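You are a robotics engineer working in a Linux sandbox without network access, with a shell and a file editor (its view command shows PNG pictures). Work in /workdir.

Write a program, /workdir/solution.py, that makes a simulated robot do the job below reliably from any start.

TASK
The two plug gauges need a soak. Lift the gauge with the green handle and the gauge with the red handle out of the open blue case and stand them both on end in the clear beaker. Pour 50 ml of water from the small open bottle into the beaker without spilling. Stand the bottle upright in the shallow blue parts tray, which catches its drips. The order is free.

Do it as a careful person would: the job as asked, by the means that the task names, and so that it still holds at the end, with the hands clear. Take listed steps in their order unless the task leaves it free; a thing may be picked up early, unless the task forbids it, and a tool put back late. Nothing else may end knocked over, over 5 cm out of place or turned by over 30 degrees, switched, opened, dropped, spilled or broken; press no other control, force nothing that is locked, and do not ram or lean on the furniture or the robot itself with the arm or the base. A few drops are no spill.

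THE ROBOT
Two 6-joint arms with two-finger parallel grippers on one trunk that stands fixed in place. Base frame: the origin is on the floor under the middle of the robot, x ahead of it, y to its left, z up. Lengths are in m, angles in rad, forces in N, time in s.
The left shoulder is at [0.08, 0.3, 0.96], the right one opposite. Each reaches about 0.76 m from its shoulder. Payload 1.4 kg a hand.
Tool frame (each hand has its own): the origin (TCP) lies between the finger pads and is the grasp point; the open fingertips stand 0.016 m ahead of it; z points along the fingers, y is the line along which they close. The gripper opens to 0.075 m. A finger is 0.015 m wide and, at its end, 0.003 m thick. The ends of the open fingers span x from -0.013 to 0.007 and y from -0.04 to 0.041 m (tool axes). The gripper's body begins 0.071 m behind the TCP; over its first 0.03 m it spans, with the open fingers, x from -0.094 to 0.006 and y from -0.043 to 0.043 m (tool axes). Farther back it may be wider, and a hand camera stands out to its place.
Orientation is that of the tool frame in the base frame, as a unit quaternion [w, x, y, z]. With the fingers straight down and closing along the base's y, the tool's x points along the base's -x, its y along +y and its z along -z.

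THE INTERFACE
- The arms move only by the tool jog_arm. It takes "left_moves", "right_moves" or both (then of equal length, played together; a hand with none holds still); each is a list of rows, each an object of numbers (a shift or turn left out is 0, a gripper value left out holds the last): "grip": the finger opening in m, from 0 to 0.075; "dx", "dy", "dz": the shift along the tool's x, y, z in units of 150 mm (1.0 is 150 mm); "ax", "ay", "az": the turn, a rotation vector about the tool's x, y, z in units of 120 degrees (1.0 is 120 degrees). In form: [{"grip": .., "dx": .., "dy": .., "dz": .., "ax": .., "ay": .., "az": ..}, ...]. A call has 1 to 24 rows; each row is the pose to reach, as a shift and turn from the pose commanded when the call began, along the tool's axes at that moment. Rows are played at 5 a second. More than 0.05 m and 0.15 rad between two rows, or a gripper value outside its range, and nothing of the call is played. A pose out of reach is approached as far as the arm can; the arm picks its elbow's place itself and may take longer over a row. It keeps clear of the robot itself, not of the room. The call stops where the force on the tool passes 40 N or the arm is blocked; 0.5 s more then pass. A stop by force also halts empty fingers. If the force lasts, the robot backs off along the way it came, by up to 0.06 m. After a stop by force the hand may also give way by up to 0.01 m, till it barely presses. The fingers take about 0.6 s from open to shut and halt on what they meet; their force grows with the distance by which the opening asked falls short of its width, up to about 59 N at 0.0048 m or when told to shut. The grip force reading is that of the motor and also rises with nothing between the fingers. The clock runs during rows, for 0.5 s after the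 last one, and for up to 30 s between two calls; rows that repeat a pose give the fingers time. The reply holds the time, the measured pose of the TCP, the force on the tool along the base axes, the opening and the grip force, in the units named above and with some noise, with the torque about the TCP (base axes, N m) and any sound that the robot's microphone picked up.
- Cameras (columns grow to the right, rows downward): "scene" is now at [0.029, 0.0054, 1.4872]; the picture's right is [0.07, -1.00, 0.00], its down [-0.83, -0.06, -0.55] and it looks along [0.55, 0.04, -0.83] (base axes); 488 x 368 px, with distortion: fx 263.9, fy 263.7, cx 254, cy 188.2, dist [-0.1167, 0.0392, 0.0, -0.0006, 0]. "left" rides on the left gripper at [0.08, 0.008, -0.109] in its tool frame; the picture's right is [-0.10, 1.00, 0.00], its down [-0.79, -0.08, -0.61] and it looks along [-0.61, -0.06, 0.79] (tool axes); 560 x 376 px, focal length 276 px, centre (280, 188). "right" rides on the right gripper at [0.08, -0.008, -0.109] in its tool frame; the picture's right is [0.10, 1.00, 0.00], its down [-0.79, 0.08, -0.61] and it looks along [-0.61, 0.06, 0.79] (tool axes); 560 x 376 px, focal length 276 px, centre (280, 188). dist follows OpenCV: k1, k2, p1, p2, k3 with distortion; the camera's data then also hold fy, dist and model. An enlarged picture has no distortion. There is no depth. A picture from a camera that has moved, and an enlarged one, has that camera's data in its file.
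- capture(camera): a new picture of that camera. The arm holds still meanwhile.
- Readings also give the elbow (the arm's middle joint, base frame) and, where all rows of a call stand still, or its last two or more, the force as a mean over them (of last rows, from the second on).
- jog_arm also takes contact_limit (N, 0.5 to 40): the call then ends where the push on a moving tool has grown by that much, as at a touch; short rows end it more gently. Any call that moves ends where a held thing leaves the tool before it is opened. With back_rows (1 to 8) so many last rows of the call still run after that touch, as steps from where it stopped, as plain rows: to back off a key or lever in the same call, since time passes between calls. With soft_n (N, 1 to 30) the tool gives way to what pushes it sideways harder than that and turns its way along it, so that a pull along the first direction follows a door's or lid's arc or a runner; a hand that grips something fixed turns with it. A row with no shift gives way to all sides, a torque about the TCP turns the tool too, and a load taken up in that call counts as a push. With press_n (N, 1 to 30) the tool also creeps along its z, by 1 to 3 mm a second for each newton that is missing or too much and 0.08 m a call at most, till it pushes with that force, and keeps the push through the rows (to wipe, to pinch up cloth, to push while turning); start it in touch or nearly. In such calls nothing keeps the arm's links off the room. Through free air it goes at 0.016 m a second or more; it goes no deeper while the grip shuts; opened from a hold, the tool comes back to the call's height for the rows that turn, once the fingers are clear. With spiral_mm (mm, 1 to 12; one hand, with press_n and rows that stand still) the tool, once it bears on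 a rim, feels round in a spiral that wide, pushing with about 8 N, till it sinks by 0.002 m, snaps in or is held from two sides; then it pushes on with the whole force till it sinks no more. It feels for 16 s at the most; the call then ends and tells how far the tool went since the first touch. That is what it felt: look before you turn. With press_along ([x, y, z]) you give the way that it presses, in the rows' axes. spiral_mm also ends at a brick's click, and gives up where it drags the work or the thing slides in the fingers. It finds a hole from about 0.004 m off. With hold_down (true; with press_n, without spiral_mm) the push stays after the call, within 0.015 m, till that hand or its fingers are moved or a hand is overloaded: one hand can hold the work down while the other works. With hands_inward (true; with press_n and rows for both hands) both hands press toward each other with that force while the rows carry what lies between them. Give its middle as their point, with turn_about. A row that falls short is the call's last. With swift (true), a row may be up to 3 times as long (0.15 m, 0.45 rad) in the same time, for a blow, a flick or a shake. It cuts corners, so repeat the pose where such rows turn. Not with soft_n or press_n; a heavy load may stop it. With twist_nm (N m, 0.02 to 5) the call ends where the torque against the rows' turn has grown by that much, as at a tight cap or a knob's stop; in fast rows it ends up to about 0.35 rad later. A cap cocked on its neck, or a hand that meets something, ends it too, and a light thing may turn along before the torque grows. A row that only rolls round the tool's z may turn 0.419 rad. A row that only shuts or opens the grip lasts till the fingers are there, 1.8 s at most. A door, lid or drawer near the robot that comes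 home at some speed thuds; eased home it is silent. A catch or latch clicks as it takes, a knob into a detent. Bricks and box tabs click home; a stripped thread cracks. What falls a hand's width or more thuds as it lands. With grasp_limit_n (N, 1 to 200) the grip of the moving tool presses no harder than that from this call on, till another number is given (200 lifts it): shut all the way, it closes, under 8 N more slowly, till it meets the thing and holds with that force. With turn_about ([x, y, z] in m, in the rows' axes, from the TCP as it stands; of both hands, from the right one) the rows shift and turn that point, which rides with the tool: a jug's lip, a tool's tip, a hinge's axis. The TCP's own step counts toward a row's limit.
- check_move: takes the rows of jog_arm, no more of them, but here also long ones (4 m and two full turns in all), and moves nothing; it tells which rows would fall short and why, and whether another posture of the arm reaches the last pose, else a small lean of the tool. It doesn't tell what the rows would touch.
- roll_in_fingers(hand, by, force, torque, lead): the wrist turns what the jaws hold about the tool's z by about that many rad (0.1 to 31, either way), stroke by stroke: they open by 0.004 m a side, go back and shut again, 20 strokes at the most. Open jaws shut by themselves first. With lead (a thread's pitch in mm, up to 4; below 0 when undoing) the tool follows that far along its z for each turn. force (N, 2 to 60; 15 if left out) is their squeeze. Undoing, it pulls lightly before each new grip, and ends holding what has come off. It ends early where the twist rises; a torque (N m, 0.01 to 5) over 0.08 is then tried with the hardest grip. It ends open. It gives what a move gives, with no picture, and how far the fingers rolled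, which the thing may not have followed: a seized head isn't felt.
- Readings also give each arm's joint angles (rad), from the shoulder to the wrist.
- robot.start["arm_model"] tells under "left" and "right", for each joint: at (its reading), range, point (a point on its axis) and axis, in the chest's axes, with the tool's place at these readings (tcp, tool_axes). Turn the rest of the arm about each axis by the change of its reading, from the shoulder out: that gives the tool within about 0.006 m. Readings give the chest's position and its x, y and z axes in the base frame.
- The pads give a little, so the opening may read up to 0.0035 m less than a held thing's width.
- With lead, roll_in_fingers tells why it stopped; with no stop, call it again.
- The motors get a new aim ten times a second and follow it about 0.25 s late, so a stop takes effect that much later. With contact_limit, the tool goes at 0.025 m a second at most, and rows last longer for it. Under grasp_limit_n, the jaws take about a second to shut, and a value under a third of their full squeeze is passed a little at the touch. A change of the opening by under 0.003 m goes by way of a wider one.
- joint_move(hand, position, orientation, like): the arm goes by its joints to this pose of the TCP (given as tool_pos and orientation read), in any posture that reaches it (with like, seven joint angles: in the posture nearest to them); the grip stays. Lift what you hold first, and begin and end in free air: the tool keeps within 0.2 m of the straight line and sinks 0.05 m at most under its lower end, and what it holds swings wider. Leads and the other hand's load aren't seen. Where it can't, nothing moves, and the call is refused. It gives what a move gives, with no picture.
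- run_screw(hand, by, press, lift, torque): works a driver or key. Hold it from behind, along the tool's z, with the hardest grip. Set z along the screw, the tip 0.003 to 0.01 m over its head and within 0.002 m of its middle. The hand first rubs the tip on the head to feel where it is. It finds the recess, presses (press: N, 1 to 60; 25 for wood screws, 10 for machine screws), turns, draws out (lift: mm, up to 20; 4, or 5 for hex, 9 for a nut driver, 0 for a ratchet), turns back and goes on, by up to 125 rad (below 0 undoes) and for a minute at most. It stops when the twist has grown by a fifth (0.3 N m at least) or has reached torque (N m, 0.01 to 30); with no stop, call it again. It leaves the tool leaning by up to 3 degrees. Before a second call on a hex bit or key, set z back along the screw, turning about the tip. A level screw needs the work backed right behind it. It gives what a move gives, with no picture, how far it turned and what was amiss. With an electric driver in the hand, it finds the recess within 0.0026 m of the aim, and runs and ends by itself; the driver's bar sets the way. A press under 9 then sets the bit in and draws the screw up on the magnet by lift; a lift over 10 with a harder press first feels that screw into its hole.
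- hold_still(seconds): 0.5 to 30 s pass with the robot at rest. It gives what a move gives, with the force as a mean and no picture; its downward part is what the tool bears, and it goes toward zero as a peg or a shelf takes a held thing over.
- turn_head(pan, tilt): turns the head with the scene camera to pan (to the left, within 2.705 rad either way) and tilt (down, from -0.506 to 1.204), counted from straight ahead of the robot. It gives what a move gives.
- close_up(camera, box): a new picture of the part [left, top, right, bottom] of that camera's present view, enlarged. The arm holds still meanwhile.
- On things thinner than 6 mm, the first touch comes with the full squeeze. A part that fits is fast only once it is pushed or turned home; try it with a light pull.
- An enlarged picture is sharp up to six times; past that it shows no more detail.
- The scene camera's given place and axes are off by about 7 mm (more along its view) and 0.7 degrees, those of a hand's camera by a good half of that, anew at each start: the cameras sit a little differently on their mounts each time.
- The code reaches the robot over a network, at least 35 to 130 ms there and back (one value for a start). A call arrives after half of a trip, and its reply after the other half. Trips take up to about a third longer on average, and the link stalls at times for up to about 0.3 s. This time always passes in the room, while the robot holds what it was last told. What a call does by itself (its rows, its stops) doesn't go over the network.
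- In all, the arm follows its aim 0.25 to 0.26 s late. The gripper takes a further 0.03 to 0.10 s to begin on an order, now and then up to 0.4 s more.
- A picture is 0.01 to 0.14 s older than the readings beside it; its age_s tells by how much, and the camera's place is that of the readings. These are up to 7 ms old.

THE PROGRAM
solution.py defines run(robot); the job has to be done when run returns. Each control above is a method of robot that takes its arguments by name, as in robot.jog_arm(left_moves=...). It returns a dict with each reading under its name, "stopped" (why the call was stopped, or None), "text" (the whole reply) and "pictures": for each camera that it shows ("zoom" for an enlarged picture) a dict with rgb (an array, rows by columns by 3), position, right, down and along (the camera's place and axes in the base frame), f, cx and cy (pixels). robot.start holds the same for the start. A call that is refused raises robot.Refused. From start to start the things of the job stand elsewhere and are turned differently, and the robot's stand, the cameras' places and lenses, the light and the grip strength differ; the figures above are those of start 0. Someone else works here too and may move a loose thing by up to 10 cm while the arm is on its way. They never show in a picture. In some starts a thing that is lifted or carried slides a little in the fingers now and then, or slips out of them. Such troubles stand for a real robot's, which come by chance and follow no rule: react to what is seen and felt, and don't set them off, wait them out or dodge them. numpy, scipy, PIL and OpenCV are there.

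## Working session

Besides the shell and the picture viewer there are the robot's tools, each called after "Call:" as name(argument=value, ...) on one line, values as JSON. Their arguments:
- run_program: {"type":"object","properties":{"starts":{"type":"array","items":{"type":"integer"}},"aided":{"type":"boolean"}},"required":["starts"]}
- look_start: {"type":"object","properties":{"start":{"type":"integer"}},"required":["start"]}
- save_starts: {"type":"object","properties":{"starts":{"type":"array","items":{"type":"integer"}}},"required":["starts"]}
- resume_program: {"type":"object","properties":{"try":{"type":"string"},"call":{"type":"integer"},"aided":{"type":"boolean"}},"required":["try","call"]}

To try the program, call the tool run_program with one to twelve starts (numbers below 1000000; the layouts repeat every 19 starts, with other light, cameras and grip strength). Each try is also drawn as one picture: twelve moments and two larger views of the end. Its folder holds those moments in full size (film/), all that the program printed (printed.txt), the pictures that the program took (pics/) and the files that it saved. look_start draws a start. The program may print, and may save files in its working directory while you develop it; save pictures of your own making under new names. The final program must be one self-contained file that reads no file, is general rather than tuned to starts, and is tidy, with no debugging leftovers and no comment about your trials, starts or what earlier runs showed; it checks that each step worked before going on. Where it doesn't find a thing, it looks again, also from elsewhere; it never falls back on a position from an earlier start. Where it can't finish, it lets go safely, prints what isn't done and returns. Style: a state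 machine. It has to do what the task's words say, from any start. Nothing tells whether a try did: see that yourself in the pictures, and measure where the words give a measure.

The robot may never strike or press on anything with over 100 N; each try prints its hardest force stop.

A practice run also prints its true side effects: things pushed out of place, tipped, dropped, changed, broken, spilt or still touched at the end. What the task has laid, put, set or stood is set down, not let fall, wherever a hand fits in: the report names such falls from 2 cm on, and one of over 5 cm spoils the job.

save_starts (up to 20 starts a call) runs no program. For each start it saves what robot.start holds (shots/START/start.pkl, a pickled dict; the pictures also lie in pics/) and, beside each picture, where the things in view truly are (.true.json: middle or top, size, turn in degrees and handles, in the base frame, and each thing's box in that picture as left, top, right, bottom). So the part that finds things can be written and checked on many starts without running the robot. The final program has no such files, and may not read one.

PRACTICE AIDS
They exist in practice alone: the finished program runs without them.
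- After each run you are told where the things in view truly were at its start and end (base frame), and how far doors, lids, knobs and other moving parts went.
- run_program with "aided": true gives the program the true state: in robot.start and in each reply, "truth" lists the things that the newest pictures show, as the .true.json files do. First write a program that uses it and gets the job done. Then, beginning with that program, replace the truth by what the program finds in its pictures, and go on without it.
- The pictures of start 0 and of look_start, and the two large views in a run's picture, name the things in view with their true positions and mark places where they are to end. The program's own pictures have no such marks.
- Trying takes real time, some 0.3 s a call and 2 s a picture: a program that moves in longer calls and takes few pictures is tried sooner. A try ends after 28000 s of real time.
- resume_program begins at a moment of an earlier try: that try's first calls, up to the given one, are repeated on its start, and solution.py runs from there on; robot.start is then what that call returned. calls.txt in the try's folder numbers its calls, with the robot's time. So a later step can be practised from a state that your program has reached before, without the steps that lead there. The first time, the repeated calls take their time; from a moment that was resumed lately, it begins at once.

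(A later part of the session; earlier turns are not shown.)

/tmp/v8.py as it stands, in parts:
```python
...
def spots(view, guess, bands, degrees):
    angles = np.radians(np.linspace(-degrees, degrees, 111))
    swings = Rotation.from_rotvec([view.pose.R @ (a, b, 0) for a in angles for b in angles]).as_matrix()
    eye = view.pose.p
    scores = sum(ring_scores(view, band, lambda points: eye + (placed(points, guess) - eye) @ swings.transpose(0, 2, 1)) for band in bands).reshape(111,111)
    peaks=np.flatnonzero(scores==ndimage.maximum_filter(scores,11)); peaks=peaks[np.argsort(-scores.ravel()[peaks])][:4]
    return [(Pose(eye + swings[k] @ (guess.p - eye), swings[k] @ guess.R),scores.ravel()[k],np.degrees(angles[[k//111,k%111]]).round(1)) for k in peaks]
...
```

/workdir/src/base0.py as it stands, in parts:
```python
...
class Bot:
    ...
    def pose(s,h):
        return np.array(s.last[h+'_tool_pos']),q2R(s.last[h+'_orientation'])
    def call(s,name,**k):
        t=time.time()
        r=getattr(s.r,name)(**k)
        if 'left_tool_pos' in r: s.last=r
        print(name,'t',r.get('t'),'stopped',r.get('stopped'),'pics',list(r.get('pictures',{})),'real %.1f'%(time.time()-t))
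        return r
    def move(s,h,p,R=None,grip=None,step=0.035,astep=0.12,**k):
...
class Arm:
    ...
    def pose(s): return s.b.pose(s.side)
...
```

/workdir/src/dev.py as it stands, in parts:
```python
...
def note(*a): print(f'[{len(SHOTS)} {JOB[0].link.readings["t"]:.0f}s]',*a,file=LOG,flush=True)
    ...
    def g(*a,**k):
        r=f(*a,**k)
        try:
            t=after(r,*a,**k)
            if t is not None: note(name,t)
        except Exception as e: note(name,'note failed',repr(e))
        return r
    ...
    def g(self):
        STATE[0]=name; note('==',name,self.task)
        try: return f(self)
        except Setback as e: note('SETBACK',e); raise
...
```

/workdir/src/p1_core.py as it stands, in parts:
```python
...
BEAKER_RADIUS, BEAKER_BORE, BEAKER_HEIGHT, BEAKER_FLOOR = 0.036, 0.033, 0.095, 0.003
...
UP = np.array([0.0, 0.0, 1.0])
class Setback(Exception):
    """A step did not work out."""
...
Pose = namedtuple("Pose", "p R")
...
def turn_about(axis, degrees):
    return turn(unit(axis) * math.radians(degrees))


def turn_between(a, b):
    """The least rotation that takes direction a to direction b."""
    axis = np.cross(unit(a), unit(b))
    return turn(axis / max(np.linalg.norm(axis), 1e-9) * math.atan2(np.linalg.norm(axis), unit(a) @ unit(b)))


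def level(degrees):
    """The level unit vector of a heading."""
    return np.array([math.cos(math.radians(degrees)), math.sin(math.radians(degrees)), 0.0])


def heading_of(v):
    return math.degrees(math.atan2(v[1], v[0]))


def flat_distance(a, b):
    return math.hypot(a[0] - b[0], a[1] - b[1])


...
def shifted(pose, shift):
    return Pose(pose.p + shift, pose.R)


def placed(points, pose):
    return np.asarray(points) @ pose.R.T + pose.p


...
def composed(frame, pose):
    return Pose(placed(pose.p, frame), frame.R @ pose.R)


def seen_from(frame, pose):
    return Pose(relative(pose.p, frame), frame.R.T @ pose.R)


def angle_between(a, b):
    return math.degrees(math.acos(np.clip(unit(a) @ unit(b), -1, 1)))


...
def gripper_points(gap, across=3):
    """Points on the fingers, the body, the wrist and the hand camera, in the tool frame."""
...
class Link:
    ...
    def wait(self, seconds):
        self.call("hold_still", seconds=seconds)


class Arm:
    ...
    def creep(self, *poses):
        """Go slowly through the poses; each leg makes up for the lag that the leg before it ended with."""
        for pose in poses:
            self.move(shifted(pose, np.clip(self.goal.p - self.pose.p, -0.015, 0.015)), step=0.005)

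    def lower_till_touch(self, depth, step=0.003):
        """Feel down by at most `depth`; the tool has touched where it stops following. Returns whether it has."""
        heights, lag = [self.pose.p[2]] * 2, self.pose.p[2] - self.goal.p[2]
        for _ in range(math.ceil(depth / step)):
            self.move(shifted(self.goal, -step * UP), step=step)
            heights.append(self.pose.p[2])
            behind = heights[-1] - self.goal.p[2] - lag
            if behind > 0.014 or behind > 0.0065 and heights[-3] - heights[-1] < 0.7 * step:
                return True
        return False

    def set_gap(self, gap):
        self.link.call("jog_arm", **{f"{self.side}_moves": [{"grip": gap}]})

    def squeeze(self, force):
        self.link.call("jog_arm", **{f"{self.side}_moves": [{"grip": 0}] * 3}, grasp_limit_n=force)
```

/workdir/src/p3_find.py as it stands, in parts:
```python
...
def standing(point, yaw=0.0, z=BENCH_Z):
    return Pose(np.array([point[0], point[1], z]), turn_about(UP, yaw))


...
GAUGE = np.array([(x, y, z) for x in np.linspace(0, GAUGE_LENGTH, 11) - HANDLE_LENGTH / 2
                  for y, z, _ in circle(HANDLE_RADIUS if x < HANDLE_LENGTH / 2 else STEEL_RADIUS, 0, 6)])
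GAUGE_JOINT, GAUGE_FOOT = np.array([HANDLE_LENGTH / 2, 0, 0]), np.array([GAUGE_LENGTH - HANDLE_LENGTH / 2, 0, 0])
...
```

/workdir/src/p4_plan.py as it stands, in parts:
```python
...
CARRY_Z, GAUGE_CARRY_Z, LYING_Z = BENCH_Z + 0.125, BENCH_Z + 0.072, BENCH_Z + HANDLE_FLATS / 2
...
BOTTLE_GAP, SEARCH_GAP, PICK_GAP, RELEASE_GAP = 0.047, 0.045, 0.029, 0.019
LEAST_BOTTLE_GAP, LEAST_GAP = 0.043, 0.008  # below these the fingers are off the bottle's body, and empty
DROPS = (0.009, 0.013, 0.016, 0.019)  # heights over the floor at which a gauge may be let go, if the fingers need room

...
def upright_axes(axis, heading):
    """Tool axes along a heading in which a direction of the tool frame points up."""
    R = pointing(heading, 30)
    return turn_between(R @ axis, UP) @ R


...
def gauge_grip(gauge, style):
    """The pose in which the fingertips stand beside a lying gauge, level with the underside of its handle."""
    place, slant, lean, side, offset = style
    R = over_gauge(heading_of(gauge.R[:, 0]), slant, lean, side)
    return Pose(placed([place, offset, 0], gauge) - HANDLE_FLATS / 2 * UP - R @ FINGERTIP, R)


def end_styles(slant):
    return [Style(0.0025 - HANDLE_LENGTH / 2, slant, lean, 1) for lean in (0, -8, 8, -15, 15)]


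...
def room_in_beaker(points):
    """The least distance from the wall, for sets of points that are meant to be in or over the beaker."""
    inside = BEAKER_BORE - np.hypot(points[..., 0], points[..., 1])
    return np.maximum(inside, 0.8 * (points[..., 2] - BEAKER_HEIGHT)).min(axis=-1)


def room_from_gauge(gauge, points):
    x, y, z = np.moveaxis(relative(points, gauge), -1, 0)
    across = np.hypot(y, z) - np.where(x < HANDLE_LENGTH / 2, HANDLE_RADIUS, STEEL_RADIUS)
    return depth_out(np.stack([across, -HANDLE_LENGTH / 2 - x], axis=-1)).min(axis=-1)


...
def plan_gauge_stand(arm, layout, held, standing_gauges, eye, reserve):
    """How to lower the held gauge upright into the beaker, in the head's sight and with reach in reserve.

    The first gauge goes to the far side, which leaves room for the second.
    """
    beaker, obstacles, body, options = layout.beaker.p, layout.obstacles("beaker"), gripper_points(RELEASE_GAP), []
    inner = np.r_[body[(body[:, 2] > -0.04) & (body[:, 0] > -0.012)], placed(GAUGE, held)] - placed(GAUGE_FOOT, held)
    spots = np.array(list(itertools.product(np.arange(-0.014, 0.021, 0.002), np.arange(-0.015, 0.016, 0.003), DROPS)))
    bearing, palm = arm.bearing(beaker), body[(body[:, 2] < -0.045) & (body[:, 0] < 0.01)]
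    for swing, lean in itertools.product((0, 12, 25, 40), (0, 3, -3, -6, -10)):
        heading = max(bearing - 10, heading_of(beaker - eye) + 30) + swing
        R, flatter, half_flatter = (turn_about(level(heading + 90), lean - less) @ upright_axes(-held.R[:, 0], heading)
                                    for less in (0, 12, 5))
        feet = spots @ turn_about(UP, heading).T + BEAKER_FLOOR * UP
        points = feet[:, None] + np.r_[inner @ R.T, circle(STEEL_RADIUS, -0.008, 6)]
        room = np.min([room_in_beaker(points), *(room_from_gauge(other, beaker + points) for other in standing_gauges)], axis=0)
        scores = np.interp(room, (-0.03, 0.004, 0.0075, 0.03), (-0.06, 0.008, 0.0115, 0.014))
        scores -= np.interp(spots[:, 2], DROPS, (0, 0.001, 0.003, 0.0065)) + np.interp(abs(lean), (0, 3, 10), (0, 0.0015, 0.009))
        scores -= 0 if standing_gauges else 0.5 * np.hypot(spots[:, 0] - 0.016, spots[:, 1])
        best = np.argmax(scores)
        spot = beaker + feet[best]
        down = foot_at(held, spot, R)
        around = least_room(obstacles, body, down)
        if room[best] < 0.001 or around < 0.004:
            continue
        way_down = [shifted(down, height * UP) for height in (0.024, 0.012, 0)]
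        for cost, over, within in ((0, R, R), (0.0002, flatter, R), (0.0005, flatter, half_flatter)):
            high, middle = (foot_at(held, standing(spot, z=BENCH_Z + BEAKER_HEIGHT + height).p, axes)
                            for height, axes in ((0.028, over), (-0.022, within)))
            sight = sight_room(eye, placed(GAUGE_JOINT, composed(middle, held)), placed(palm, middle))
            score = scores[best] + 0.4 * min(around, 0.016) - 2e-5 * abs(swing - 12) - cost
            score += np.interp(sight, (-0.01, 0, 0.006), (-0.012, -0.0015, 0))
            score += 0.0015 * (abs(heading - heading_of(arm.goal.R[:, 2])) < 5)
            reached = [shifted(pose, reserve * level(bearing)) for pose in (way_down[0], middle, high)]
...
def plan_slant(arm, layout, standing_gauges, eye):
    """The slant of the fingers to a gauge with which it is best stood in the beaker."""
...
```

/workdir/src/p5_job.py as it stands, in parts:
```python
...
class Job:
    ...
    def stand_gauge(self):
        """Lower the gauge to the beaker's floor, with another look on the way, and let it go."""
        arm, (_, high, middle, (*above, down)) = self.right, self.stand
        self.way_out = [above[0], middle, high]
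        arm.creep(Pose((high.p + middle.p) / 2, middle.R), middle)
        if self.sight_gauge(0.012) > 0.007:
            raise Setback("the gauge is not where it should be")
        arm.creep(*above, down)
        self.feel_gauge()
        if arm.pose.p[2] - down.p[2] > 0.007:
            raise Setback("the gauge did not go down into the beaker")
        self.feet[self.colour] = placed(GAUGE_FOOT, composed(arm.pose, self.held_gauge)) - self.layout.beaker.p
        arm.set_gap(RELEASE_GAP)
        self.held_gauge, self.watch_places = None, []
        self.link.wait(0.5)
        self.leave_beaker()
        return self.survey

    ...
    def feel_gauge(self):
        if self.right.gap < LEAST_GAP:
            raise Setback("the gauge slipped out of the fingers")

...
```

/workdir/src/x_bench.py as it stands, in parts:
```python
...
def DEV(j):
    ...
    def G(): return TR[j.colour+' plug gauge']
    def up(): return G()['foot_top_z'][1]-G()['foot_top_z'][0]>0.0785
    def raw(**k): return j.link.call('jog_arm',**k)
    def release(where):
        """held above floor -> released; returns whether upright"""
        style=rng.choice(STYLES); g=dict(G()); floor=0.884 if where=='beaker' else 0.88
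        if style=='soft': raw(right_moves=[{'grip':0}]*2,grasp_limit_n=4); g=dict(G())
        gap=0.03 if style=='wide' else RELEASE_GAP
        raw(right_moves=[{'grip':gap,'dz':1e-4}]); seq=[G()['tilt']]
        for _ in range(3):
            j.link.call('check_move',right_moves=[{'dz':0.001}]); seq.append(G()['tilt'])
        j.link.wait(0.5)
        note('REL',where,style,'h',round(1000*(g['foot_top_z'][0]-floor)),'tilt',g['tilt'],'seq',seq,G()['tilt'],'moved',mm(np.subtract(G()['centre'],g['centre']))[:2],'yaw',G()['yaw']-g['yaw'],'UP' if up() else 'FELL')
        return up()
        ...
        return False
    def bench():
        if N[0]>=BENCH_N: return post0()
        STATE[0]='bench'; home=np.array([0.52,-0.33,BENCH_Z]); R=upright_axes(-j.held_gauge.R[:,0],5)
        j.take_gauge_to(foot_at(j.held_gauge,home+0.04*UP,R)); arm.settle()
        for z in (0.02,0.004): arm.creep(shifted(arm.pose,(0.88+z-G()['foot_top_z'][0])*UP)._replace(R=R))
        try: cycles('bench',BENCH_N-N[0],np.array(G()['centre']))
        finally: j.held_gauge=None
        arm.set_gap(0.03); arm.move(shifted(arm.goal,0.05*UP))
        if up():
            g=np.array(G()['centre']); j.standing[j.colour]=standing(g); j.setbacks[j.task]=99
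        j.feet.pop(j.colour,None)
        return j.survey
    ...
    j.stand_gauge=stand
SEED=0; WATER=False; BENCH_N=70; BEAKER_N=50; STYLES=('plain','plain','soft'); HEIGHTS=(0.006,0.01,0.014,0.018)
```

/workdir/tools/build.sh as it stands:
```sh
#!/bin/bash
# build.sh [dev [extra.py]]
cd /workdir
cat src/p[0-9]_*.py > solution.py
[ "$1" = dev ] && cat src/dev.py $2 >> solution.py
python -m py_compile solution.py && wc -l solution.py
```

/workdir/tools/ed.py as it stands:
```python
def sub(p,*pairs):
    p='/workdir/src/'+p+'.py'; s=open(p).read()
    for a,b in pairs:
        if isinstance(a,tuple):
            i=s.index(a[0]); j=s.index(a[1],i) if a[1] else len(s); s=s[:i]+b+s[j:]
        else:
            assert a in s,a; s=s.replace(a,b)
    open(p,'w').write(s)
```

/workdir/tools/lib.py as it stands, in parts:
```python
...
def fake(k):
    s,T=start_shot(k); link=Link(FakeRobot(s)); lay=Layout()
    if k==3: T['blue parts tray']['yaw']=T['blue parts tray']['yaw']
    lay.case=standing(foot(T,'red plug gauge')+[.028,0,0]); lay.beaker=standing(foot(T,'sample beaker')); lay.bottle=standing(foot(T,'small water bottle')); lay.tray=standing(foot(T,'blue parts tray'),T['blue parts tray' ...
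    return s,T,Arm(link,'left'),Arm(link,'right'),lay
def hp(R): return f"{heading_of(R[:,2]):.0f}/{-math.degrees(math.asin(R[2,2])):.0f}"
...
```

Call:
run_program(starts=[100,30], aided=true)

```text
start 100: the program ran to its end; ended at 623 s after 583 calls; force stops 0; side effects: none; picture: runs/041_start100/film.png
truly, at the start (base frame, m): green plug gauge middle [0.541, -0.1, 0.89], turned 180.0 degrees; sample beaker middle [0.44, 0.096, 0.927], turned 95.0 degrees; red plug gauge middle [0.491, -0.1, 0.89], turned 180.0 degrees; small water bottle middle [0.547, 0.407, 0.95], turned 143.0 degrees; parts tray top [0.42, 0.238, 0.884], turned 0.0 degrees; blue parts tray middle [0.42, 0.238, 0.889], turned 0.0 degrees; water bottle cap middle [0.45, 0.5, 0.887], turned -180.0 degrees; gauge case catch middle [0.449, -0.078, 0.905], slid to 0.022 (shut 0.0, open 0.022); blue gauge case middle [0.519, -0.1, 0.894], turned -180.0 degrees; gauge case lid middle [0.606, -0.101, 0.971], turned to 105.0 degrees (shut 0.0, open 105.0); belt speed dial middle [0.545, 0.64, 0.946], turned to 0.0 degrees (shut -90.0, open 90.0)
truly, at the end (base frame, m): green plug gauge middle [0.517, -0.32, 0.92], turned -53.0 degrees; sample beaker middle [0.44, 0.096, 0.927], turned 95.0 degrees; red plug gauge middle [0.569, -0.313, 0.886], turned 97.0 degrees; small water bottle middle [0.547, 0.407, 0.95], turned 143.0 degrees; parts tray top [0.42, 0.238, 0.884], turned 0.0 degrees; water bottle cap middle [0.45, 0.5, 0.887], turned -180.0 degrees; belt emergency stop middle [0.455, 0.64, 0.961], slid to 0.0 (shut 0.0, open 0.008); blue parts tray middle [0.42, 0.238, 0.889], turned 0.0 degrees; belt speed dial middle [0.545, 0.64, 0.946], turned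 to 0.0 degrees (shut -90.0, open 90.0); right lane switch middle [0.545, 0.735, 0.943], turned to 0.0 degrees (shut -45.0, open 45.0)
truly, parts that move: gauge case catch slides from 0 (shut) to 22 (open) mm: 22 at the start, 22 to 22 on the way, 22 at the end; gauge case lid turns from 0 (shut) to 105 (open) degrees: 105 at the start, 105 to 105 on the way, 105 at the end; belt speed dial turns from -90 (shut) to 90 (open) degrees: 0 at the start, 0 to 0 on the way, 0 at the end; right lane switch turns from -45 (shut) to 45 (open) degrees: 0 at the start, 0 to 0 on the way, 0 at the end; belt emergency stop slides from 0 (shut) to 8 (open) mm: 0 at the start, 0 to 0 on the way, 0 at the end
0 ml are in the beaker. Not done: pour, stand the bottle, stand the red gauge, stand the green gauge.

start 30: the program ran to its end; ended at 381 s after 367 calls; force stops 0; side effects: none; picture: runs/041_start30/film.png
truly, at the start (base frame, m): green plug gauge middle [0.541, -0.15, 0.89], turned 180.0 degrees; sample beaker middle [0.531, -0.01, 0.927], turned -76.0 degrees; red plug gauge middle [0.491, -0.15, 0.89], turned 180.0 degrees; small water bottle middle [0.599, 0.299, 0.95], turned -119.0 degrees; parts tray top [0.428, 0.204, 0.884], turned -114.0 degrees; blue parts tray middle [0.428, 0.204, 0.889], turned -114.0 degrees; water bottle cap middle [0.45, 0.45, 0.887], turned -180.0 degrees; gauge case catch middle [0.449, -0.128, 0.905], slid to 0.022 (shut 0.0, open 0.022); blue gauge case middle [0.519, -0.15, 0.894], turned -180.0 degrees; belt emergency stop middle [0.455, 0.59, 0.961], slid to 0.0 (shut 0.0, open 0.008); gauge case lid middle [0.606, -0.151, 0.971], turned to 105.0 degrees (shut 0.0, open 105.0); belt speed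 dial middle [0.545, 0.59, 0.946], turned to 0.0 degrees (shut -90.0, open 90.0)
truly, at the end (base frame, m): green plug gauge middle [0.516, -0.332, 0.92], turned 6.0 degrees; sample beaker middle [0.531, -0.01, 0.927], turned -76.0 degrees; red plug gauge middle [0.564, -0.336, 0.886], turned 32.0 degrees; small water bottle middle [0.599, 0.299, 0.95], turned -119.0 degrees; parts tray top [0.428, 0.204, 0.884], turned -114.0 degrees; belt emergency stop middle [0.455, 0.59, 0.961], slid to 0.0 (shut 0.0, open 0.008); water bottle cap middle [0.45, 0.45, 0.887], turned -180.0 degrees; belt speed dial middle [0.545, 0.59, 0.946], turned to 0.0 degrees (shut -90.0, open 90.0); blue parts tray middle [0.428, 0.204, 0.889], turned -114.0 degrees; right lane switch middle [0.545, 0.685, 0.943], turned to 0.0 degrees (shut -45.0, open 45.0); gauge case catch middle [0.448, -0.127, 0.905], slid to 0.022 (shut 0.0, open 0.022)
truly, parts that move: gauge case catch slides from 0 (shut) to 22 (open) mm: 22 at the start, 22 to 22 on the way, 22 at the end; belt emergency stop slides from 0 (shut) to 8 (open) mm: 0 at the start, 0 to 0 on the way, 0 at the end; gauge case lid turns from 0 (shut) to 105 (open) degrees: 105 at the start, 105 to 105 on the way, 105 at the end; belt speed dial turns from -90 (shut) to 90 (open) degrees: 0 at the start, 0 to 0 on the way, 0 at the end; right lane switch turns from -45 (shut) to 45 (open) degrees: 0 at the start, 0 to 0 on the way, 0 at the end
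Setback in 'stand the red gauge': the gauge is not where it was
0 ml are in the beaker. Not done: pour, stand the bottle, stand the red gauge, stand the green gauge.
```

```bash
cd /workdir; for r in 041_start100 041_start30; do echo $r; grep "REL\|REGRIP\|SETBACK" runs/$r/log.txt | sed 's/^\[[0-9]* [0-9]*s\] //; s/  */ /g; s/REL bench //; s/moved //; s/seq //; s/\.0 / /; s/\.//g' | tr '\n' ';'; echo; done; grep "find_standing" runs/041_start100/log.txt | head -3 | cut -c1-200
```

```text
041_start100
soft h 4 tilt 88 [90, 90, 90, 90] 90 [-1 2] yaw -1 UP;REGRIP failed;plain h 4 tilt 87 [90, 90, 90, 90] 90 [-2 1] yaw 0 UP;REGRIP failed;soft h 4 tilt 93 [91, 91, 91, 91] 91 [-2 1] yaw 0 UP;plain h 1 tilt 92 [91, 91, 91, 91] 91 [1 1] yaw 0 UP;plain h 18 tilt 93 [90, 90, 90, 90] 90 [0 2] yaw 0 UP;REGRIP failed;plain h 4 tilt 87 [88, 88, 88, 88] 88 [-1 2] yaw -1 UP;plain h 9 tilt 88 [90, 90, 90, 90] 90 [0 2] yaw 0 UP;soft h 7 tilt 88 [90, 90, 90, 90] 90 [1 2] yaw 0 UP;plain h 5 tilt 88 [89, 89, 89, 89] 89 [-1 0] yaw 0 UP;soft h 4 tilt 91 [90, 90, 90, 90] 90 [ 0 -1] yaw 0 UP;plain h 16 tilt 85 [90, 90, 90, 90] 90 [-3 3] yaw -1 UP;soft h 3 tilt 88 [89, 89, 89, 89] 89 [0 1] yaw 0 UP;REGRIP failed;plain h 4 tilt 88 [89, 89, 89, 89] 89 [-1 1] yaw 0 UP;soft h 11 tilt 86 [90, 90, 90, 90] 90 [-3 2] yaw 0 UP;REGRIP failed;plain h 4 tilt 89 [90, 90, 90, 90] 90 [0 2] yaw 0 UP;plain h 11 tilt 90 [90, 90, 90, 90] 90 [-2 3] yaw 0 UP;REGRIP failed;
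041_start30
plain h 4 tilt 91 [90, 90, 90, 90] 90 [0 0] yaw 0 UP;plain h 15 tilt 87 [150, 150, 150, 150] 150 [-48 -2] yaw 19 FELL;SETBACK the gauge is not where it was;plain h 4 tilt 90 [90, 90, 90, 90] 90 [0 0] yaw 0 UP;plain h 4 tilt 88 [90, 90, 90, 90] 90 [1 0] yaw 0 UP;plain h 16 tilt 92 [90, 90, 90, 90] 90 [-1 -1] yaw 0 UP;plain h 3 tilt 90 [90, 90, 90, 90] 90 [-1 1] yaw -1 UP;plain h 8 tilt 91 [89, 89, 89, 89] 90 [-2 -2] yaw 4 UP;soft h 2 tilt 89 [90, 90, 90, 90] 90 [ 0 -1] yaw 0 UP;plain h 7 tilt 89 [90, 90, 90, 90] 90 [ 0 -1] yaw 0 UP;soft h 14 tilt 90 [90, 90, 90, 90] 90 [-1 -2] yaw 0 UP;REGRIP failed;plain h 3 tilt 90 [90, 90, 90, 90] 90 [0 0] yaw 0 UP;soft h 13 tilt 91 [90, 90, 90, 90] 90 [-2 -1] yaw 0 UP;REGRIP failed;
```

```bash
cd /workdir; python - <<'E'
s=open('src/x_bench.py').read()
a=s.index("        raw(right_moves=[{'grip':gap,'dz'"); b=s.index("    def bench():")
s=s[:a]+'''        t0=j.link.readings['t']; SIGN[0]*=-1
        r=raw(right_moves=[{'grip':gap}],left_moves=[{'dz':0.04*SIGN[0]}]); seq=[dict(G())]; dt=r['t']-t0; gp=arm.gap
        j.left.aim=shifted(j.left.aim,0.006*SIGN[0]*j.left.aim.R[:,2])
        for _ in range(7):
            j.link.call('check_move',right_moves=[{'dz':0.001}]); seq.append(dict(G()))
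        j.link.wait(0.5); c=np.array(G()['centre'])
        note('REL',where,style,'h',round(1000*(g['foot_top_z'][0]-floor)),'tilt',g['tilt']-90,'lean',np.rint(1000*(g['centre']-c)[:2]).astype(int),f'dt {dt:.2f} gap {gp*1000:.0f}','seq',*[s['tilt']-90 for s in seq],'/',*[round(1000*flat_distance(s['centre'],c)) for s in seq],'yaw',int(G()['yaw']-g['yaw']),'UP' if up() else 'FELL')
        return up()
    SIGN=[1]
    def cycles(where,n,home):
        """gauge held above floor at its home"""
        R0=arm.goal.R; c0=np.array(G()['centre']); off=arm.pose.p-c0; ahead=level(heading_of(R0[:,2]))
        for k in range(n):
            N[0]+=where=='bench'
            if not release(where): return False
            if k==n-1: break
            if k==0:
                d=(c0-G()['centre'])*[1,1,0]; off=off-d-0.001*UP; R0=turn_between(d+0.04*UP,UP)@R0
            for attempt in range(3):
                goal=Pose(np.array(G()['centre'])+off,R0)
                arm.creep(shifted(goal,0.005*UP),goal); arm.squeeze(45)
                if 0.0105<arm.gap<0.0165 and up(): break
                arm.set_gap(0.021); note('REGRIP failed'); off=off+0.0015*ahead-0.0015*UP
                if not up() or attempt==2: return False
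            R=turn_about(level(rng.uniform(0,360)),rng.uniform(0,3))@R0
            goal=Pose(standing(home,z=G()['centre'][2]).p+off+rng.choice(HEIGHTS)*UP,R)
            arm.move(shifted(arm.goal,0.008*UP),shifted(goal,0.01*UP),goal,step=0.01)
        return False
'''+s[b:]
s=s.replace("BENCH_N=70; BEAKER_N=50","BENCH_N=30; BEAKER_N=30").replace("(0.006,0.01,0.014,0.018)","(0.008,0.012,0.016,0.02)")
s=s.replace('''            g=np.array(G()['centre']); j.standing[j.colour]=standing(g); j.setbacks[j.task]=99
''','''            g=np.array(G()['centre']); a=level(5); arm.set_gap(0.005)
            arm.move(*[Pose(g+x*a+z*UP,R) for x,z in ((-.05,.08),(-.05,.035),(0.01,.035),(-.02,.1))]); arm.set_gap(0.03)
''')
open('src/x_bench.py','w').write(s)
E
tools/build.sh dev src/x_bench.py
```

```text
2217 solution.py
```

Call:
run_program(starts=[100,30], aided=true)

```text
start 100: the program ran to its end; ended at 1035 s after 1129 calls; force stops 0; side effects: none; picture: runs/042_start100/film.png
truly, at the start (base frame, m): green plug gauge middle [0.541, -0.1, 0.89], turned 180.0 degrees; sample beaker middle [0.44, 0.096, 0.927], turned 95.0 degrees; red plug gauge middle [0.491, -0.1, 0.89], turned 180.0 degrees; small water bottle middle [0.547, 0.407, 0.95], turned 143.0 degrees; parts tray top [0.42, 0.238, 0.884], turned 0.0 degrees; blue parts tray middle [0.42, 0.238, 0.889], turned 0.0 degrees; water bottle cap middle [0.45, 0.5, 0.887], turned -180.0 degrees; gauge case catch middle [0.449, -0.078, 0.905], slid to 0.022 (shut 0.0, open 0.022); blue gauge case middle [0.519, -0.1, 0.894], turned -180.0 degrees; gauge case lid middle [0.606, -0.101, 0.971], turned to 105.0 degrees (shut 0.0, open 105.0); belt speed dial middle [0.545, 0.64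, 0.946], turned to 0.0 degrees (shut -90.0, open 90.0)
truly, at the end (base frame, m): green plug gauge middle [0.435, 0.101, 0.919], turned 67.0 degrees; sample beaker middle [0.427, 0.092, 0.927], turned 105.0 degrees; red plug gauge middle [0.423, 0.095, 0.917], turned 153.0 degrees; small water bottle middle [0.547, 0.407, 0.95], turned 143.0 degrees; parts tray top [0.42, 0.238, 0.884], turned 0.0 degrees; water bottle cap middle [0.45, 0.5, 0.887], turned -180.0 degrees; belt emergency stop middle [0.455, 0.64, 0.961], slid to 0.0 (shut 0.0, open 0.008); blue parts tray middle [0.42, 0.238, 0.889], turned 0.0 degrees; belt speed dial middle [0.545, 0.64, 0.946], turned to 0.0 degrees (shut -90.0, open 90.0); right lane switch middle [0.545, 0.735, 0.943], turned to 0.0 degrees (shut -45.0, open 45.0)
truly, parts that move: gauge case catch slides from 0 (shut) to 22 (open) mm: 22 at the start, 22 to 22 on the way, 22 at the end; gauge case lid turns from 0 (shut) to 105 (open) degrees: 105 at the start, 105 to 105 on the way, 105 at the end; belt speed dial turns from -90 (shut) to 90 (open) degrees: 0 at the start, 0 to 0 on the way, 0 at the end; right lane switch turns from -45 (shut) to 45 (open) degrees: 0 at the start, 0 to 0 on the way, 0 at the end; belt emergency stop slides from 0 (shut) to 8 (open) mm: 0 at the start, 0 to 0 on the way, 0 at the end
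0 ml are in the beaker. Not done: pour, stand the bottle.

start 30: the program ran to its end; ended at 1075 s after 1181 calls; force stops 0; side effects: none; picture: runs/042_start30/film.png
truly, at the start (base frame, m): green plug gauge middle [0.541, -0.15, 0.89], turned 180.0 degrees; sample beaker middle [0.531, -0.01, 0.927], turned -76.0 degrees; red plug gauge middle [0.491, -0.15, 0.89], turned 180.0 degrees; small water bottle middle [0.599, 0.299, 0.95], turned -119.0 degrees; parts tray top [0.428, 0.204, 0.884], turned -114.0 degrees; blue parts tray middle [0.428, 0.204, 0.889], turned -114.0 degrees; water bottle cap middle [0.45, 0.45, 0.887], turned -180.0 degrees; gauge case catch middle [0.449, -0.128, 0.905], slid to 0.022 (shut 0.0, open 0.022); blue gauge case middle [0.519, -0.15, 0.894], turned -180.0 degrees; belt emergency stop middle [0.455, 0.59, 0.961], slid to 0.0 (shut 0.0, open 0.008); gauge case lid middle [0.606, -0.151, 0.971], turned to 105.0 degrees (shut 0.0, open 105.0); belt speed dial middle [0.545, 0.59, 0.946], turned to 0.0 degrees (shut -90.0, open 90.0)
truly, at the end (base frame, m): green plug gauge middle [0.514, 0.0, 0.924], turned 105.0 degrees; sample beaker middle [0.529, -0.012, 0.927], turned -73.0 degrees; red plug gauge middle [0.529, -0.015, 0.917], turned -33.0 degrees; small water bottle middle [0.599, 0.299, 0.95], turned -119.0 degrees; parts tray top [0.428, 0.204, 0.884], turned -114.0 degrees; belt emergency stop middle [0.455, 0.59, 0.961], slid to 0.0 (shut 0.0, open 0.008); water bottle cap middle [0.45, 0.45, 0.887], turned -180.0 degrees; belt speed dial middle [0.545, 0.59, 0.946], turned to 0.0 degrees (shut -90.0, open 90.0); blue parts tray middle [0.428, 0.204, 0.889], turned -114.0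 degrees; right lane switch middle [0.545, 0.685, 0.943], turned to 0.0 degrees (shut -45.0, open 45.0); gauge case catch middle [0.449, -0.127, 0.905], slid to 0.022 (shut 0.0, open 0.022)
truly, parts that move: gauge case catch slides from 0 (shut) to 22 (open) mm: 22 at the start, 22 to 22 on the way, 22 at the end; belt emergency stop slides from 0 (shut) to 8 (open) mm: 0 at the start, 0 to 0 on the way, 0 at the end; gauge case lid turns from 0 (shut) to 105 (open) degrees: 105 at the start, 105 to 105 on the way, 105 at the end; belt speed dial turns from -90 (shut) to 90 (open) degrees: 0 at the start, 0 to 0 on the way, 0 at the end; right lane switch turns from -45 (shut) to 45 (open) degrees: 0 at the start, 0 to 0 on the way, 0 at the end
0 ml are in the beaker. Not done: pour, stand the bottle.
```

```bash
cd /workdir; for r in 042_start100 042_start30; do echo $r; grep "REL\|REGRIP\|SETBACK" runs/$r/log.txt | sed 's/^\[[0-9]* [0-9]*s\] //; s/  */ /g; s/REL bench /B /; s/REL beaker /K /; s/ dt [0-9.]*//; s/seq 0 0 0 0 0 0 0 0 \/ 0 0 0 0 0 0 0 0/still/; s/ yaw 0//; s/ UP//; s/REGRIP failed/rf/; s/plain/p/; s/soft/s/; s/ tilt//; s/ lean//; s/gap /g/; s/\[ /[/; s/h //' | tr '\n' ';'; echo; done; grep -m3 REL runs/042_start100/log.txt
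```

```text
042_start100
B s 3 -2 [1 -1] g19 still;B s 21 -1 [0 -4] g19 still;rf;B s 2 0 [0 -1] g19 still;B p 11 -1 [0 -1] g19 still;B p 19 0 [0 -1] g18 still;B s 9 2 [2 -1] g19 still yaw -3;B p 13 0 [0 1] g19 still yaw 1;rf;rf;rf;B s 2 -2 [1 -1] g18 still;B s 12 -4 [2 -2] g19 still;B s 18 -2 [0 -2] g19 seq -1 -1 -1 -1 -1 -1 -1 -1 / 0 0 0 0 0 0 0 0;B s 9 -1 [1 -2] g18 seq -1 -1 -1 -1 -1 -1 -1 -1 / 0 0 0 0 0 0 0 0 yaw 1;B p 20 -1 [0 -4] g19 still yaw 2;rf;B s 3 0 [1 -1] g19 still;B s 3 2 [-1 -1] g18 still;B p 10 3 [0 -2] g19 seq 1 1 1 1 1 1 1 1 / 0 0 0 0 0 0 0 0;B s 15 0 [2 -2] g20 still;B p 11 0 [1 0] g18 still;B s 14 1 [0 -1] g19 still yaw -1;rf;rf;B p 5 0 [1 -1] g18 still;B p 23 1 [-23 -46] g18 seq 60 60 60 60 60 60 60 60 / 0 0 0 0 0 0 0 0 yaw -136 FELL;B s 1 3 [1 -1] g19 still;B p 8 -2 [-1 0] g19 still;B s 7 0 [1 1] g19 seq -1 -1 -1 -1 -1 -1 -1 -1 / 0 0 0 0 0 0 0 0;B s 8 3 [2 -1] g17 still;B p 10 0 [0 0] g18 still;B p 17 1 [26 -41] g18 still yaw 226 FELL;B p 2 -2 [2 -1] g18 seq -1 -1 -1 -1 -1 -1 -1 -1 / 0 0 0 0 0 0 0 0;B p 10 0 [2 1] g19 still;B p 16 1 [2 0] g19 still;B p 12 0 [1 0] g19 still;K p 13 -1 [0 1] g19 still;K s 11 -1 [0 0] g22 still;rf;K s 14 -5 [3 1] g19 seq -1 -2 1 1 -1 0 1 -1 / 1 2 0 1 1 0 0 1 yaw 1;K p 2 -5 [-1 2] g24 seq -1 -2 -3 -4 -4 -4 -4 -4 / 4 3 1 0 0 0 0 0 yaw -1;K s 11 1 [2 -3] g19 seq 0 1 0 -1 1 0 0 0 / 0 1 0 1 1 0 0 0;rf;rf;rf;K p 14 2 [-1 -5] g19 still yaw -49;K s 12 5 [2 -4] g19 seq 32 32 32 32 32 32 32 32 / 0 0 0 0 0 0 0 0 yaw -18 FELL;
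042_start30
B p 4 -1 [1 0] g19 still;B p 17 -1 [1 1] g18 still;rf;rf;B p 3 0 [0 0] g23 still;B p 5 1 [0 0] g18 still;B p 24 0 [0 0] g24 still;B p 11 -2 [0 1] g19 seq -1 -1 -1 -1 -1 -1 -1 -1 / 0 0 0 0 0 0 0 0;B p 15 -1 [1 0] g19 still;rf;rf;B p 4 0 [0 0] g18 still;B s 2 -1 [0 0] g18 still;B p 9 0 [1 -1] g23 still;B s 14 3 [2 2] g18 seq -1 -2 -1 1 1 1 -1 -1 / 1 1 1 1 1 1 1 1;rf;rf;B p 4 0 [0 1] g19 still;B p 12 2 [-2 -1] g21 seq 0 0 0 0 0 0 0 0 / 0 1 1 1 1 1 1 0;B s 22 0 [-5 49] g22 seq -60 -60 -60 -60 -60 -60 -60 -60 / 0 0 0 0 0 0 0 0 yaw -75 FELL;B p 3 -1 [0 0] g19 still;B p 0 0 [0 1] g18 still;B p 9 -1 [1 -2] g19 still;rf;rf;rf;B s 4 0 [0 -1] g18 still;B s 13 -2 [3 -5] g19 seq -1 1 0 -1 0 0 0 0 / 1 0 0 1 0 0 1 1 yaw -7;B p 20 2 [0 1] g18 still;rf;B p 3 0 [0 0] g19 still;B s 4 -3 [1 1] g19 seq -1 -1 -1 -1 -1 -1 -1 -1 / 0 0 0 0 0 0 0 0;B s 9 1 [-1 0] g18 still;B p 14 -1 [0 1] g19 still;rf;rf;B s 0 0 [0 -1] g19 still;B p 7 2 [1 -1] g18 still;B p 16 0 [0 0] g19 still;B p 20 0 [0 0] g19 still;B p 19 -3 [-1 2] g19 seq 1 1 0 -1 -1 1 1 -1 / 1 1 0 0 0 1 1 0;rf;rf;rf;B s 4 1 [0 -1] g18 still;K p 14 1 [0 1] g18 seq -1 -1 0 1 1 0 -1 -1 / 1 1 1 1 2 0 0 1;K p 12 3 [2 2] g18 still;K p 0 1 [1 0] g19 still;K s 12 0 [1 0] g19 seq 0 0 0 0 0 0 0 0 / 0 1 0 0 0 0 0 0 yaw 1;K s 7 0 [-1 1] g18 seq 0 0 0 0 0 0 0 0 / 0 0 0 0 0 0 1 1;K p 14 2 [-3 -4] g19 seq 9 9 9 9 9 9 9 9 / 0 0 0 0 0 0 0 0 yaw -2;K p 0 9 [-1 1] g20 seq 11 11 11 11 11 11 11 11 / 1 1 1 1 1 0 0 0 yaw 1;rf;K p 17 0 [9 -2] g19 seq 0 0 0 0 0 0 0 0 / 1 0 0 0 0 0 0 0 yaw -7;
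[20 100s] REL bench soft h 3 tilt -2 lean [ 1 -1] dt 1.30 gap 19 seq 0 0 0 0 0 0 0 0 / 0 0 0 0 0 0 0 0 yaw 0 UP
[20 108s] REL bench soft h 21 tilt -1 lean [ 0 -4] dt 1.30 gap 19 seq 0 0 0 0 0 0 0 0 / 0 0 0 0 0 0 0 0 yaw 0 UP
[35 192s] REL bench soft h 2 tilt 0 lean [ 0 -1] dt 1.30 gap 19 seq 0 0 0 0 0 0 0 0 / 0 0 0 0 0 0 0 0 yaw 0 UP
```

```bash
cd /workdir; grep -h "lower_till_touch" runs/040_start10[02]/log.txt | sed 's/.*steps//; s/  */ /g' | head -12; cat > /tmp/r3.py <<'E'
import sys; sys.path.insert(0,'/workdir/tools')
from lib import *
for slant in (34,26):
  gauge=standing((0,0),z=LYING_Z); held=seen_from(gauge_grip(gauge,end_styles(slant)[0]),gauge)
  print('slant',slant,'end',placed([-.027,0,0],held))
  R=upright_axes(-held.R[:,0],0); body=gripper_points(RELEASE_GAP)
  inner=(np.r_[body[(body[:,2]>-.06)&(body[:,0]>-.012)],placed(GAUGE,held)]-placed(GAUGE_FOOT,held))@R.T
  print('lowest finger point',inner[:-len(GAUGE)][np.argmin(inner[:-len(GAUGE),2])])
  for h in (2,4,6,8,10,13):
    print(h,[round(1000*float(room_in_beaker(inner+[x/1000,0,BEAKER_FLOOR+h/1000])),1) for x in (-8,-6,-4,-2,0,4,12,14,16,17,18,20)])
E
python /tmp/r3.py; python - <<'E'
import re,glob,numpy as np
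z=[];o=[]
for f in glob.glob('/workdir/runs/040*/log.txt'):
    for l in open(f):
        m=re.search(r'PRE.* z \[([\d.]+), ([\d.]+)\] at \[(.*?)\].*foot \[(.*?)\]',l)
        if m: z.append(float(m.group(4).split()[2])-((float(m.group(1))+float(m.group(2)))/2-.92)*1000)
print(np.round(z,1))
E
```

```text
 [ 2.8 3.7 3.2 2.6 2.8 2.6 2.5 -0. 0.2]
 [3.5 0.9 1.1 0.3 0.1]
 [3.6 2.8 1.2 2.9 3.5 0.6 0.2 0.1]
 [2.6 3. 1. 0.1 0.3]
 [0.7 0.3 0.5]
 [ 3.1 2.5 2.8 1.6 -0. 0.1]
 [2.7 3.6 2.2 0.3 0.2 0.2]
 [ 2.6 4.6 1.3 3.8 2.7 2.8 2.6 2.6 2.7 3.8 2.4 0.1 -0. ]
 [2. 3.2 0.1 0.2 0.3]
 [4.7 1.5 3.9 4.3 0.1 0.3 0.2 0.1]
 [3.6 3.4 2.6 0.1 0.3 0.2]
 [1.9 0.2 0.3]
slant 34 end [-0.0014 -0.      0.0092]
lowest finger point [ 0.0012 -0.0125  0.0696]
2 [-2.5, -1.2, -1.2, -1.2, 0.3, 1.0, 3.1, 3.3, 4.7, 5.3, 5.3, 3.7]
4 [-1.7, -0.8, 0.4, 0.4, 0.4, 2.6, 4.7, 4.7, 4.7, 5.4, 5.5, 3.7]
6 [-0.1, -0.1, 0.9, 2.0, 2.0, 3.5, 5.6, 6.3, 6.3, 6.3, 5.5, 3.7]
8 [1.5, 1.5, 1.5, 2.6, 3.6, 3.6, 5.8, 6.9, 7.3, 6.4, 5.5, 3.7]
10 [1.5, 3.1, 3.1, 3.1, 4.2, 5.2, 7.4, 7.4, 7.3, 6.4, 5.5, 3.7]
13 [3.3, 3.3, 4.9, 5.5, 5.5, 7.2, 9.1, 9.0, 7.3, 6.4, 5.5, 3.7]
slant 26 end [-0.0024 -0.      0.0091]
lowest finger point [ 0.0023 -0.0125  0.069 ]
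2 [-5.0, -5.0, -4.1, -3.3, -3.3, -1.7, 0.1, 0.1, 0.1, 0.1, 0.7, 1.8]
4 [-3.4, -3.4, -3.4, -2.4, -1.7, -1.7, 0.5, 1.7, 1.7, 1.7, 1.7, 2.1]
6 [-3.2, -1.8, -1.8, -1.8, -0.7, -0.1, 1.6, 2.0, 3.3, 3.3, 3.3, 3.3]
8 [-1.9, -1.5, -0.2, -0.2, -0.2, 1.5, 3.2, 3.2, 3.4, 4.1, 4.8, 3.7]
10 [-0.3, -0.3, 0.2, 1.4, 1.4, 2.5, 4.5, 4.8, 4.8, 4.8, 4.8, 3.7]
13 [1.1, 2.1, 2.1, 2.1, 3.5, 3.8, 5.5, 5.9, 7.2, 6.4, 5.5, 3.7]
[-2.1 -2.7 -2.  -2.6 -2.9 -2.8 -3.6 -3.  -2.7 -2.4 -3.8 -2.9 -2.2 -2.8
 -2.6 -3.3 -2.5 -2.7 -1.6 -1.4 -2.  -0.4 -1.5 -2.1 -1.4]
```

```bash
cd /workdir; cat > /tmp/e40.py <<'E'
exec(open('/workdir/tools/ed.py').read())
sub('p4_plan',
 ("DROPS = (0.009, 0.013, 0.016, 0.019)  #","DROPS = np.arange(0.003, 0.018, 0.002)  #"),
 ("0.8 * (points[..., 2] - BEAKER_HEIGHT)","3 * (points[..., 2] - BEAKER_HEIGHT)"),
 ("""    inner = np.r_[body[(body[:, 2] > -0.04) & (body[:, 0] > -0.012)], placed(GAUGE, held)] - placed(GAUGE_FOOT, held)
""","""    fingers = body[(body[:, 2] > -0.04) & (body[:, 0] > 0.006) | (body[:, 2] > 0.003)]
    inner = np.r_[fingers, fingers - [0, 0, 0.0024], placed(GAUGE, held)] - placed(GAUGE_FOOT, held)
"""),
 ("""        scores -= np.interp(spots[:, 2], DROPS, (0, 0.001, 0.003, 0.0065)) + np.interp(abs(lean), (0, 3, 10), (0, 0.0015, 0.009))
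""","""        scores -= np.interp(spots[:, 2], (0.003, 0.007, 0.017), (0, 0.0015, 0.009)) + 0.001 * abs(lean)
"""),
 ("(0.024, 0.012, 0)]","(0.026, 0.014, 0.006, 0)]"))
sub('p1_core',
 ("    def lower_till_touch(","""    def sink_to(self, z, step=0.002):
        \"\"\"Go straight down to a height in steps so small that the tool hardly passes it.\"\"\"
        for _ in range(math.ceil((self.pose.p[2] - z) / step) + 1):
            if self.pose.p[2] > z + step / 2:
                self.move(shifted(self.goal, -step * UP))

    def lower_till_touch("""))
sub('p5_job',
 ("""        arm.creep(*above, down)
        self.feel_gauge()
        if arm.pose.p[2] - down.p[2] > 0.007:
            raise Setback("the gauge did not go down into the beaker")
""","""        arm.creep(*above)
        if arm.pose.p[2] - above[-1].p[2] > 0.007:
            raise Setback("the gauge did not go down into the beaker")
        arm.sink_to(down.p[2])
        self.feel_gauge()
"""))
E
python /tmp/e40.py; cat > /tmp/r4.py <<'E'
import sys; sys.path.insert(0,'/workdir/tools')
from lib import *
for k in range(19):
    s,T,L,Rr,lay=fake(k); eye=np.array(s['pictures']['scene']['position']); st=[]; out=f'{k} {lay.beaker.p[:2]}'
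    for n in range(2):
        t=time.time(); sl=plan_slant(Rr,lay,st,eye); g=standing((0,0),z=LYING_Z); held=seen_from(gauge_grip(g,end_styles(sl)[0]),g)
        r=plan_gauge_stand(Rr,lay,held,st,eye,0.002); d=r.way_down[-1]; G=composed(d,held)
        b=gripper_points(.019); b=np.concatenate([b-[0,0,z] for z in np.arange(0,.0048,.0004)]); P=placed(b[b[:,2]>-.07],d)-lay.beaker.p
        c=(P[np.hypot(P[:,0],P[:,1])>BEAKER_BORE,2].min()-BEAKER_HEIGHT)*1000
        out+=f" | sl {sl} {hp(d.R)} foot {np.rint(1000*(placed(GAUGE_FOOT,G)-lay.beaker.p)@turn_about(UP,heading_of(d.R[:,2]))).astype(int)} lean {angle_between(G.R[:,0],-UP):.0f} c {c:.1f} gap {[round(1000*float(room_from_gauge(o,placed(GAUGE,G))),1) for o in st]} {time.time()-t:.1f}s"
        f=placed(GAUGE_FOOT,G); st.append(Pose(np.array([f[0],f[1],.884+.053]),turn_between([1,0,0],-UP)))
    print(out)
E
python /tmp/r4.py
```

```text
0 [ 0.528 -0.005] | sl 34 41/34 foot [16  0  6] lean 0 c 8.5 gap [] 0.8s | sl 34 41/34 foot [-2  0 12] lean 0 c 5.1 gap [5.1] 3.6s
1 [0.46  0.067] | sl 34 49/34 foot [16  0  6] lean 0 c 8.5 gap [] 0.8s | sl 34 49/34 foot [-2  0 12] lean 0 c 5.1 gap [5.1] 3.8s
2 [0.474 0.017] | sl 34 45/34 foot [16  0  6] lean 0 c 8.5 gap [] 0.8s | sl 34 45/34 foot [-2  0 12] lean 0 c 5.1 gap [5.1] 3.8s
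3 [0.418 0.053] | sl 34 49/34 foot [16  0  6] lean 0 c 8.5 gap [] 0.8s | sl 34 49/34 foot [-2  0 12] lean 0 c 5.1 gap [5.1] 4.0s
4 [0.61  0.029] | sl 30 56/30 foot [16  0  8] lean 0 c 6.6 gap [] 0.9s | sl 34 56/34 foot [-2  0 12] lean 0 c 5.1 gap [5.1] 3.8s
5 [0.44  0.096] | sl 34 53/34 foot [16  0  6] lean 0 c 8.5 gap [] 0.8s | sl 34 53/34 foot [-2  0 12] lean 0 c 5.1 gap [5.1] 3.8s
6 [ 0.464 -0.003] | sl 34 53/34 foot [16  0  6] lean 0 c 8.5 gap [] 0.9s | sl 34 53/34 foot [-2  0 12] lean 0 c 5.1 gap [5.1] 3.8s
7 [0.514 0.028] | sl 34 32/34 foot [16  0  6] lean 0 c 8.5 gap [] 0.8s | sl 34 32/34 foot [-2  0 12] lean 0 c 5.1 gap [5.1] 3.8s
8 [0.43  0.063] | sl 34 46/34 foot [16  0  6] lean 0 c 8.5 gap [] 0.8s | sl 34 46/34 foot [-2  0 12] lean 0 c 5.1 gap [5.1] 3.9s
9 [0.414 0.074] | sl 34 49/34 foot [16  0  6] lean 0 c 8.5 gap [] 0.8s | sl 34 49/34 foot [-2  0 12] lean 0 c 5.1 gap [5.1] 3.9s
10 [0.574 0.095] | sl 34 37/34 foot [16  0  6] lean 0 c 8.5 gap [] 1.0s | sl 34 37/34 foot [-2  0 12] lean 0 c 5.1 gap [5.1] 4.0s
11 [ 0.531 -0.01 ] | sl 34 27/34 foot [16  0  6] lean 0 c 8.5 gap [] 0.9s | sl 34 39/34 foot [-4  0 14] lean 0 c 5.7 gap [6.2] 3.7s
12 [0.475 0.012] | sl 34 44/34 foot [16  0  6] lean 0 c 8.5 gap [] 0.8s | sl 34 44/34 foot [-2  0 12] lean 0 c 5.1 gap [5.1] 3.7s
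13 [0.601 0.108] | sl 26 53/26 foot [16  0 10] lean 0 c 5.1 gap [] 1.1s | sl 26 53/26 foot [-4  0 18] lean 0 c 4.8 gap [7.0] 3.9s
14 [0.515 0.001] | sl 34 40/34 foot [16  0  6] lean 0 c 8.5 gap [] 0.8s | sl 34 40/34 foot [-2  0 12] lean 0 c 5.1 gap [5.1] 3.7s
15 [0.531 0.013] | sl 34 57/34 foot [16  0  6] lean 0 c 8.5 gap [] 0.8s | sl 34 57/34 foot [-2  0 12] lean 0 c 5.1 gap [5.1] 3.7s
16 [ 0.554 -0.009] | sl 34 40/34 foot [16  0  6] lean 0 c 8.5 gap [] 0.8s | sl 34 40/34 foot [-2  0 12] lean 0 c 5.1 gap [5.1] 3.7s
17 [0.552 0.027] | sl 34 55/34 foot [16  0  6] lean 0 c 8.5 gap [] 0.8s | sl 34 55/34 foot [-2  0 12] lean 0 c 5.1 gap [5.1] 3.7s
18 [0.552 0.065] | sl 34 49/34 foot [16  0  6] lean 0 c 8.5 gap [] 0.8s | sl 34 49/34 foot [-2  0 12] lean 0 c 5.1 gap [5.1] 3.9s
```

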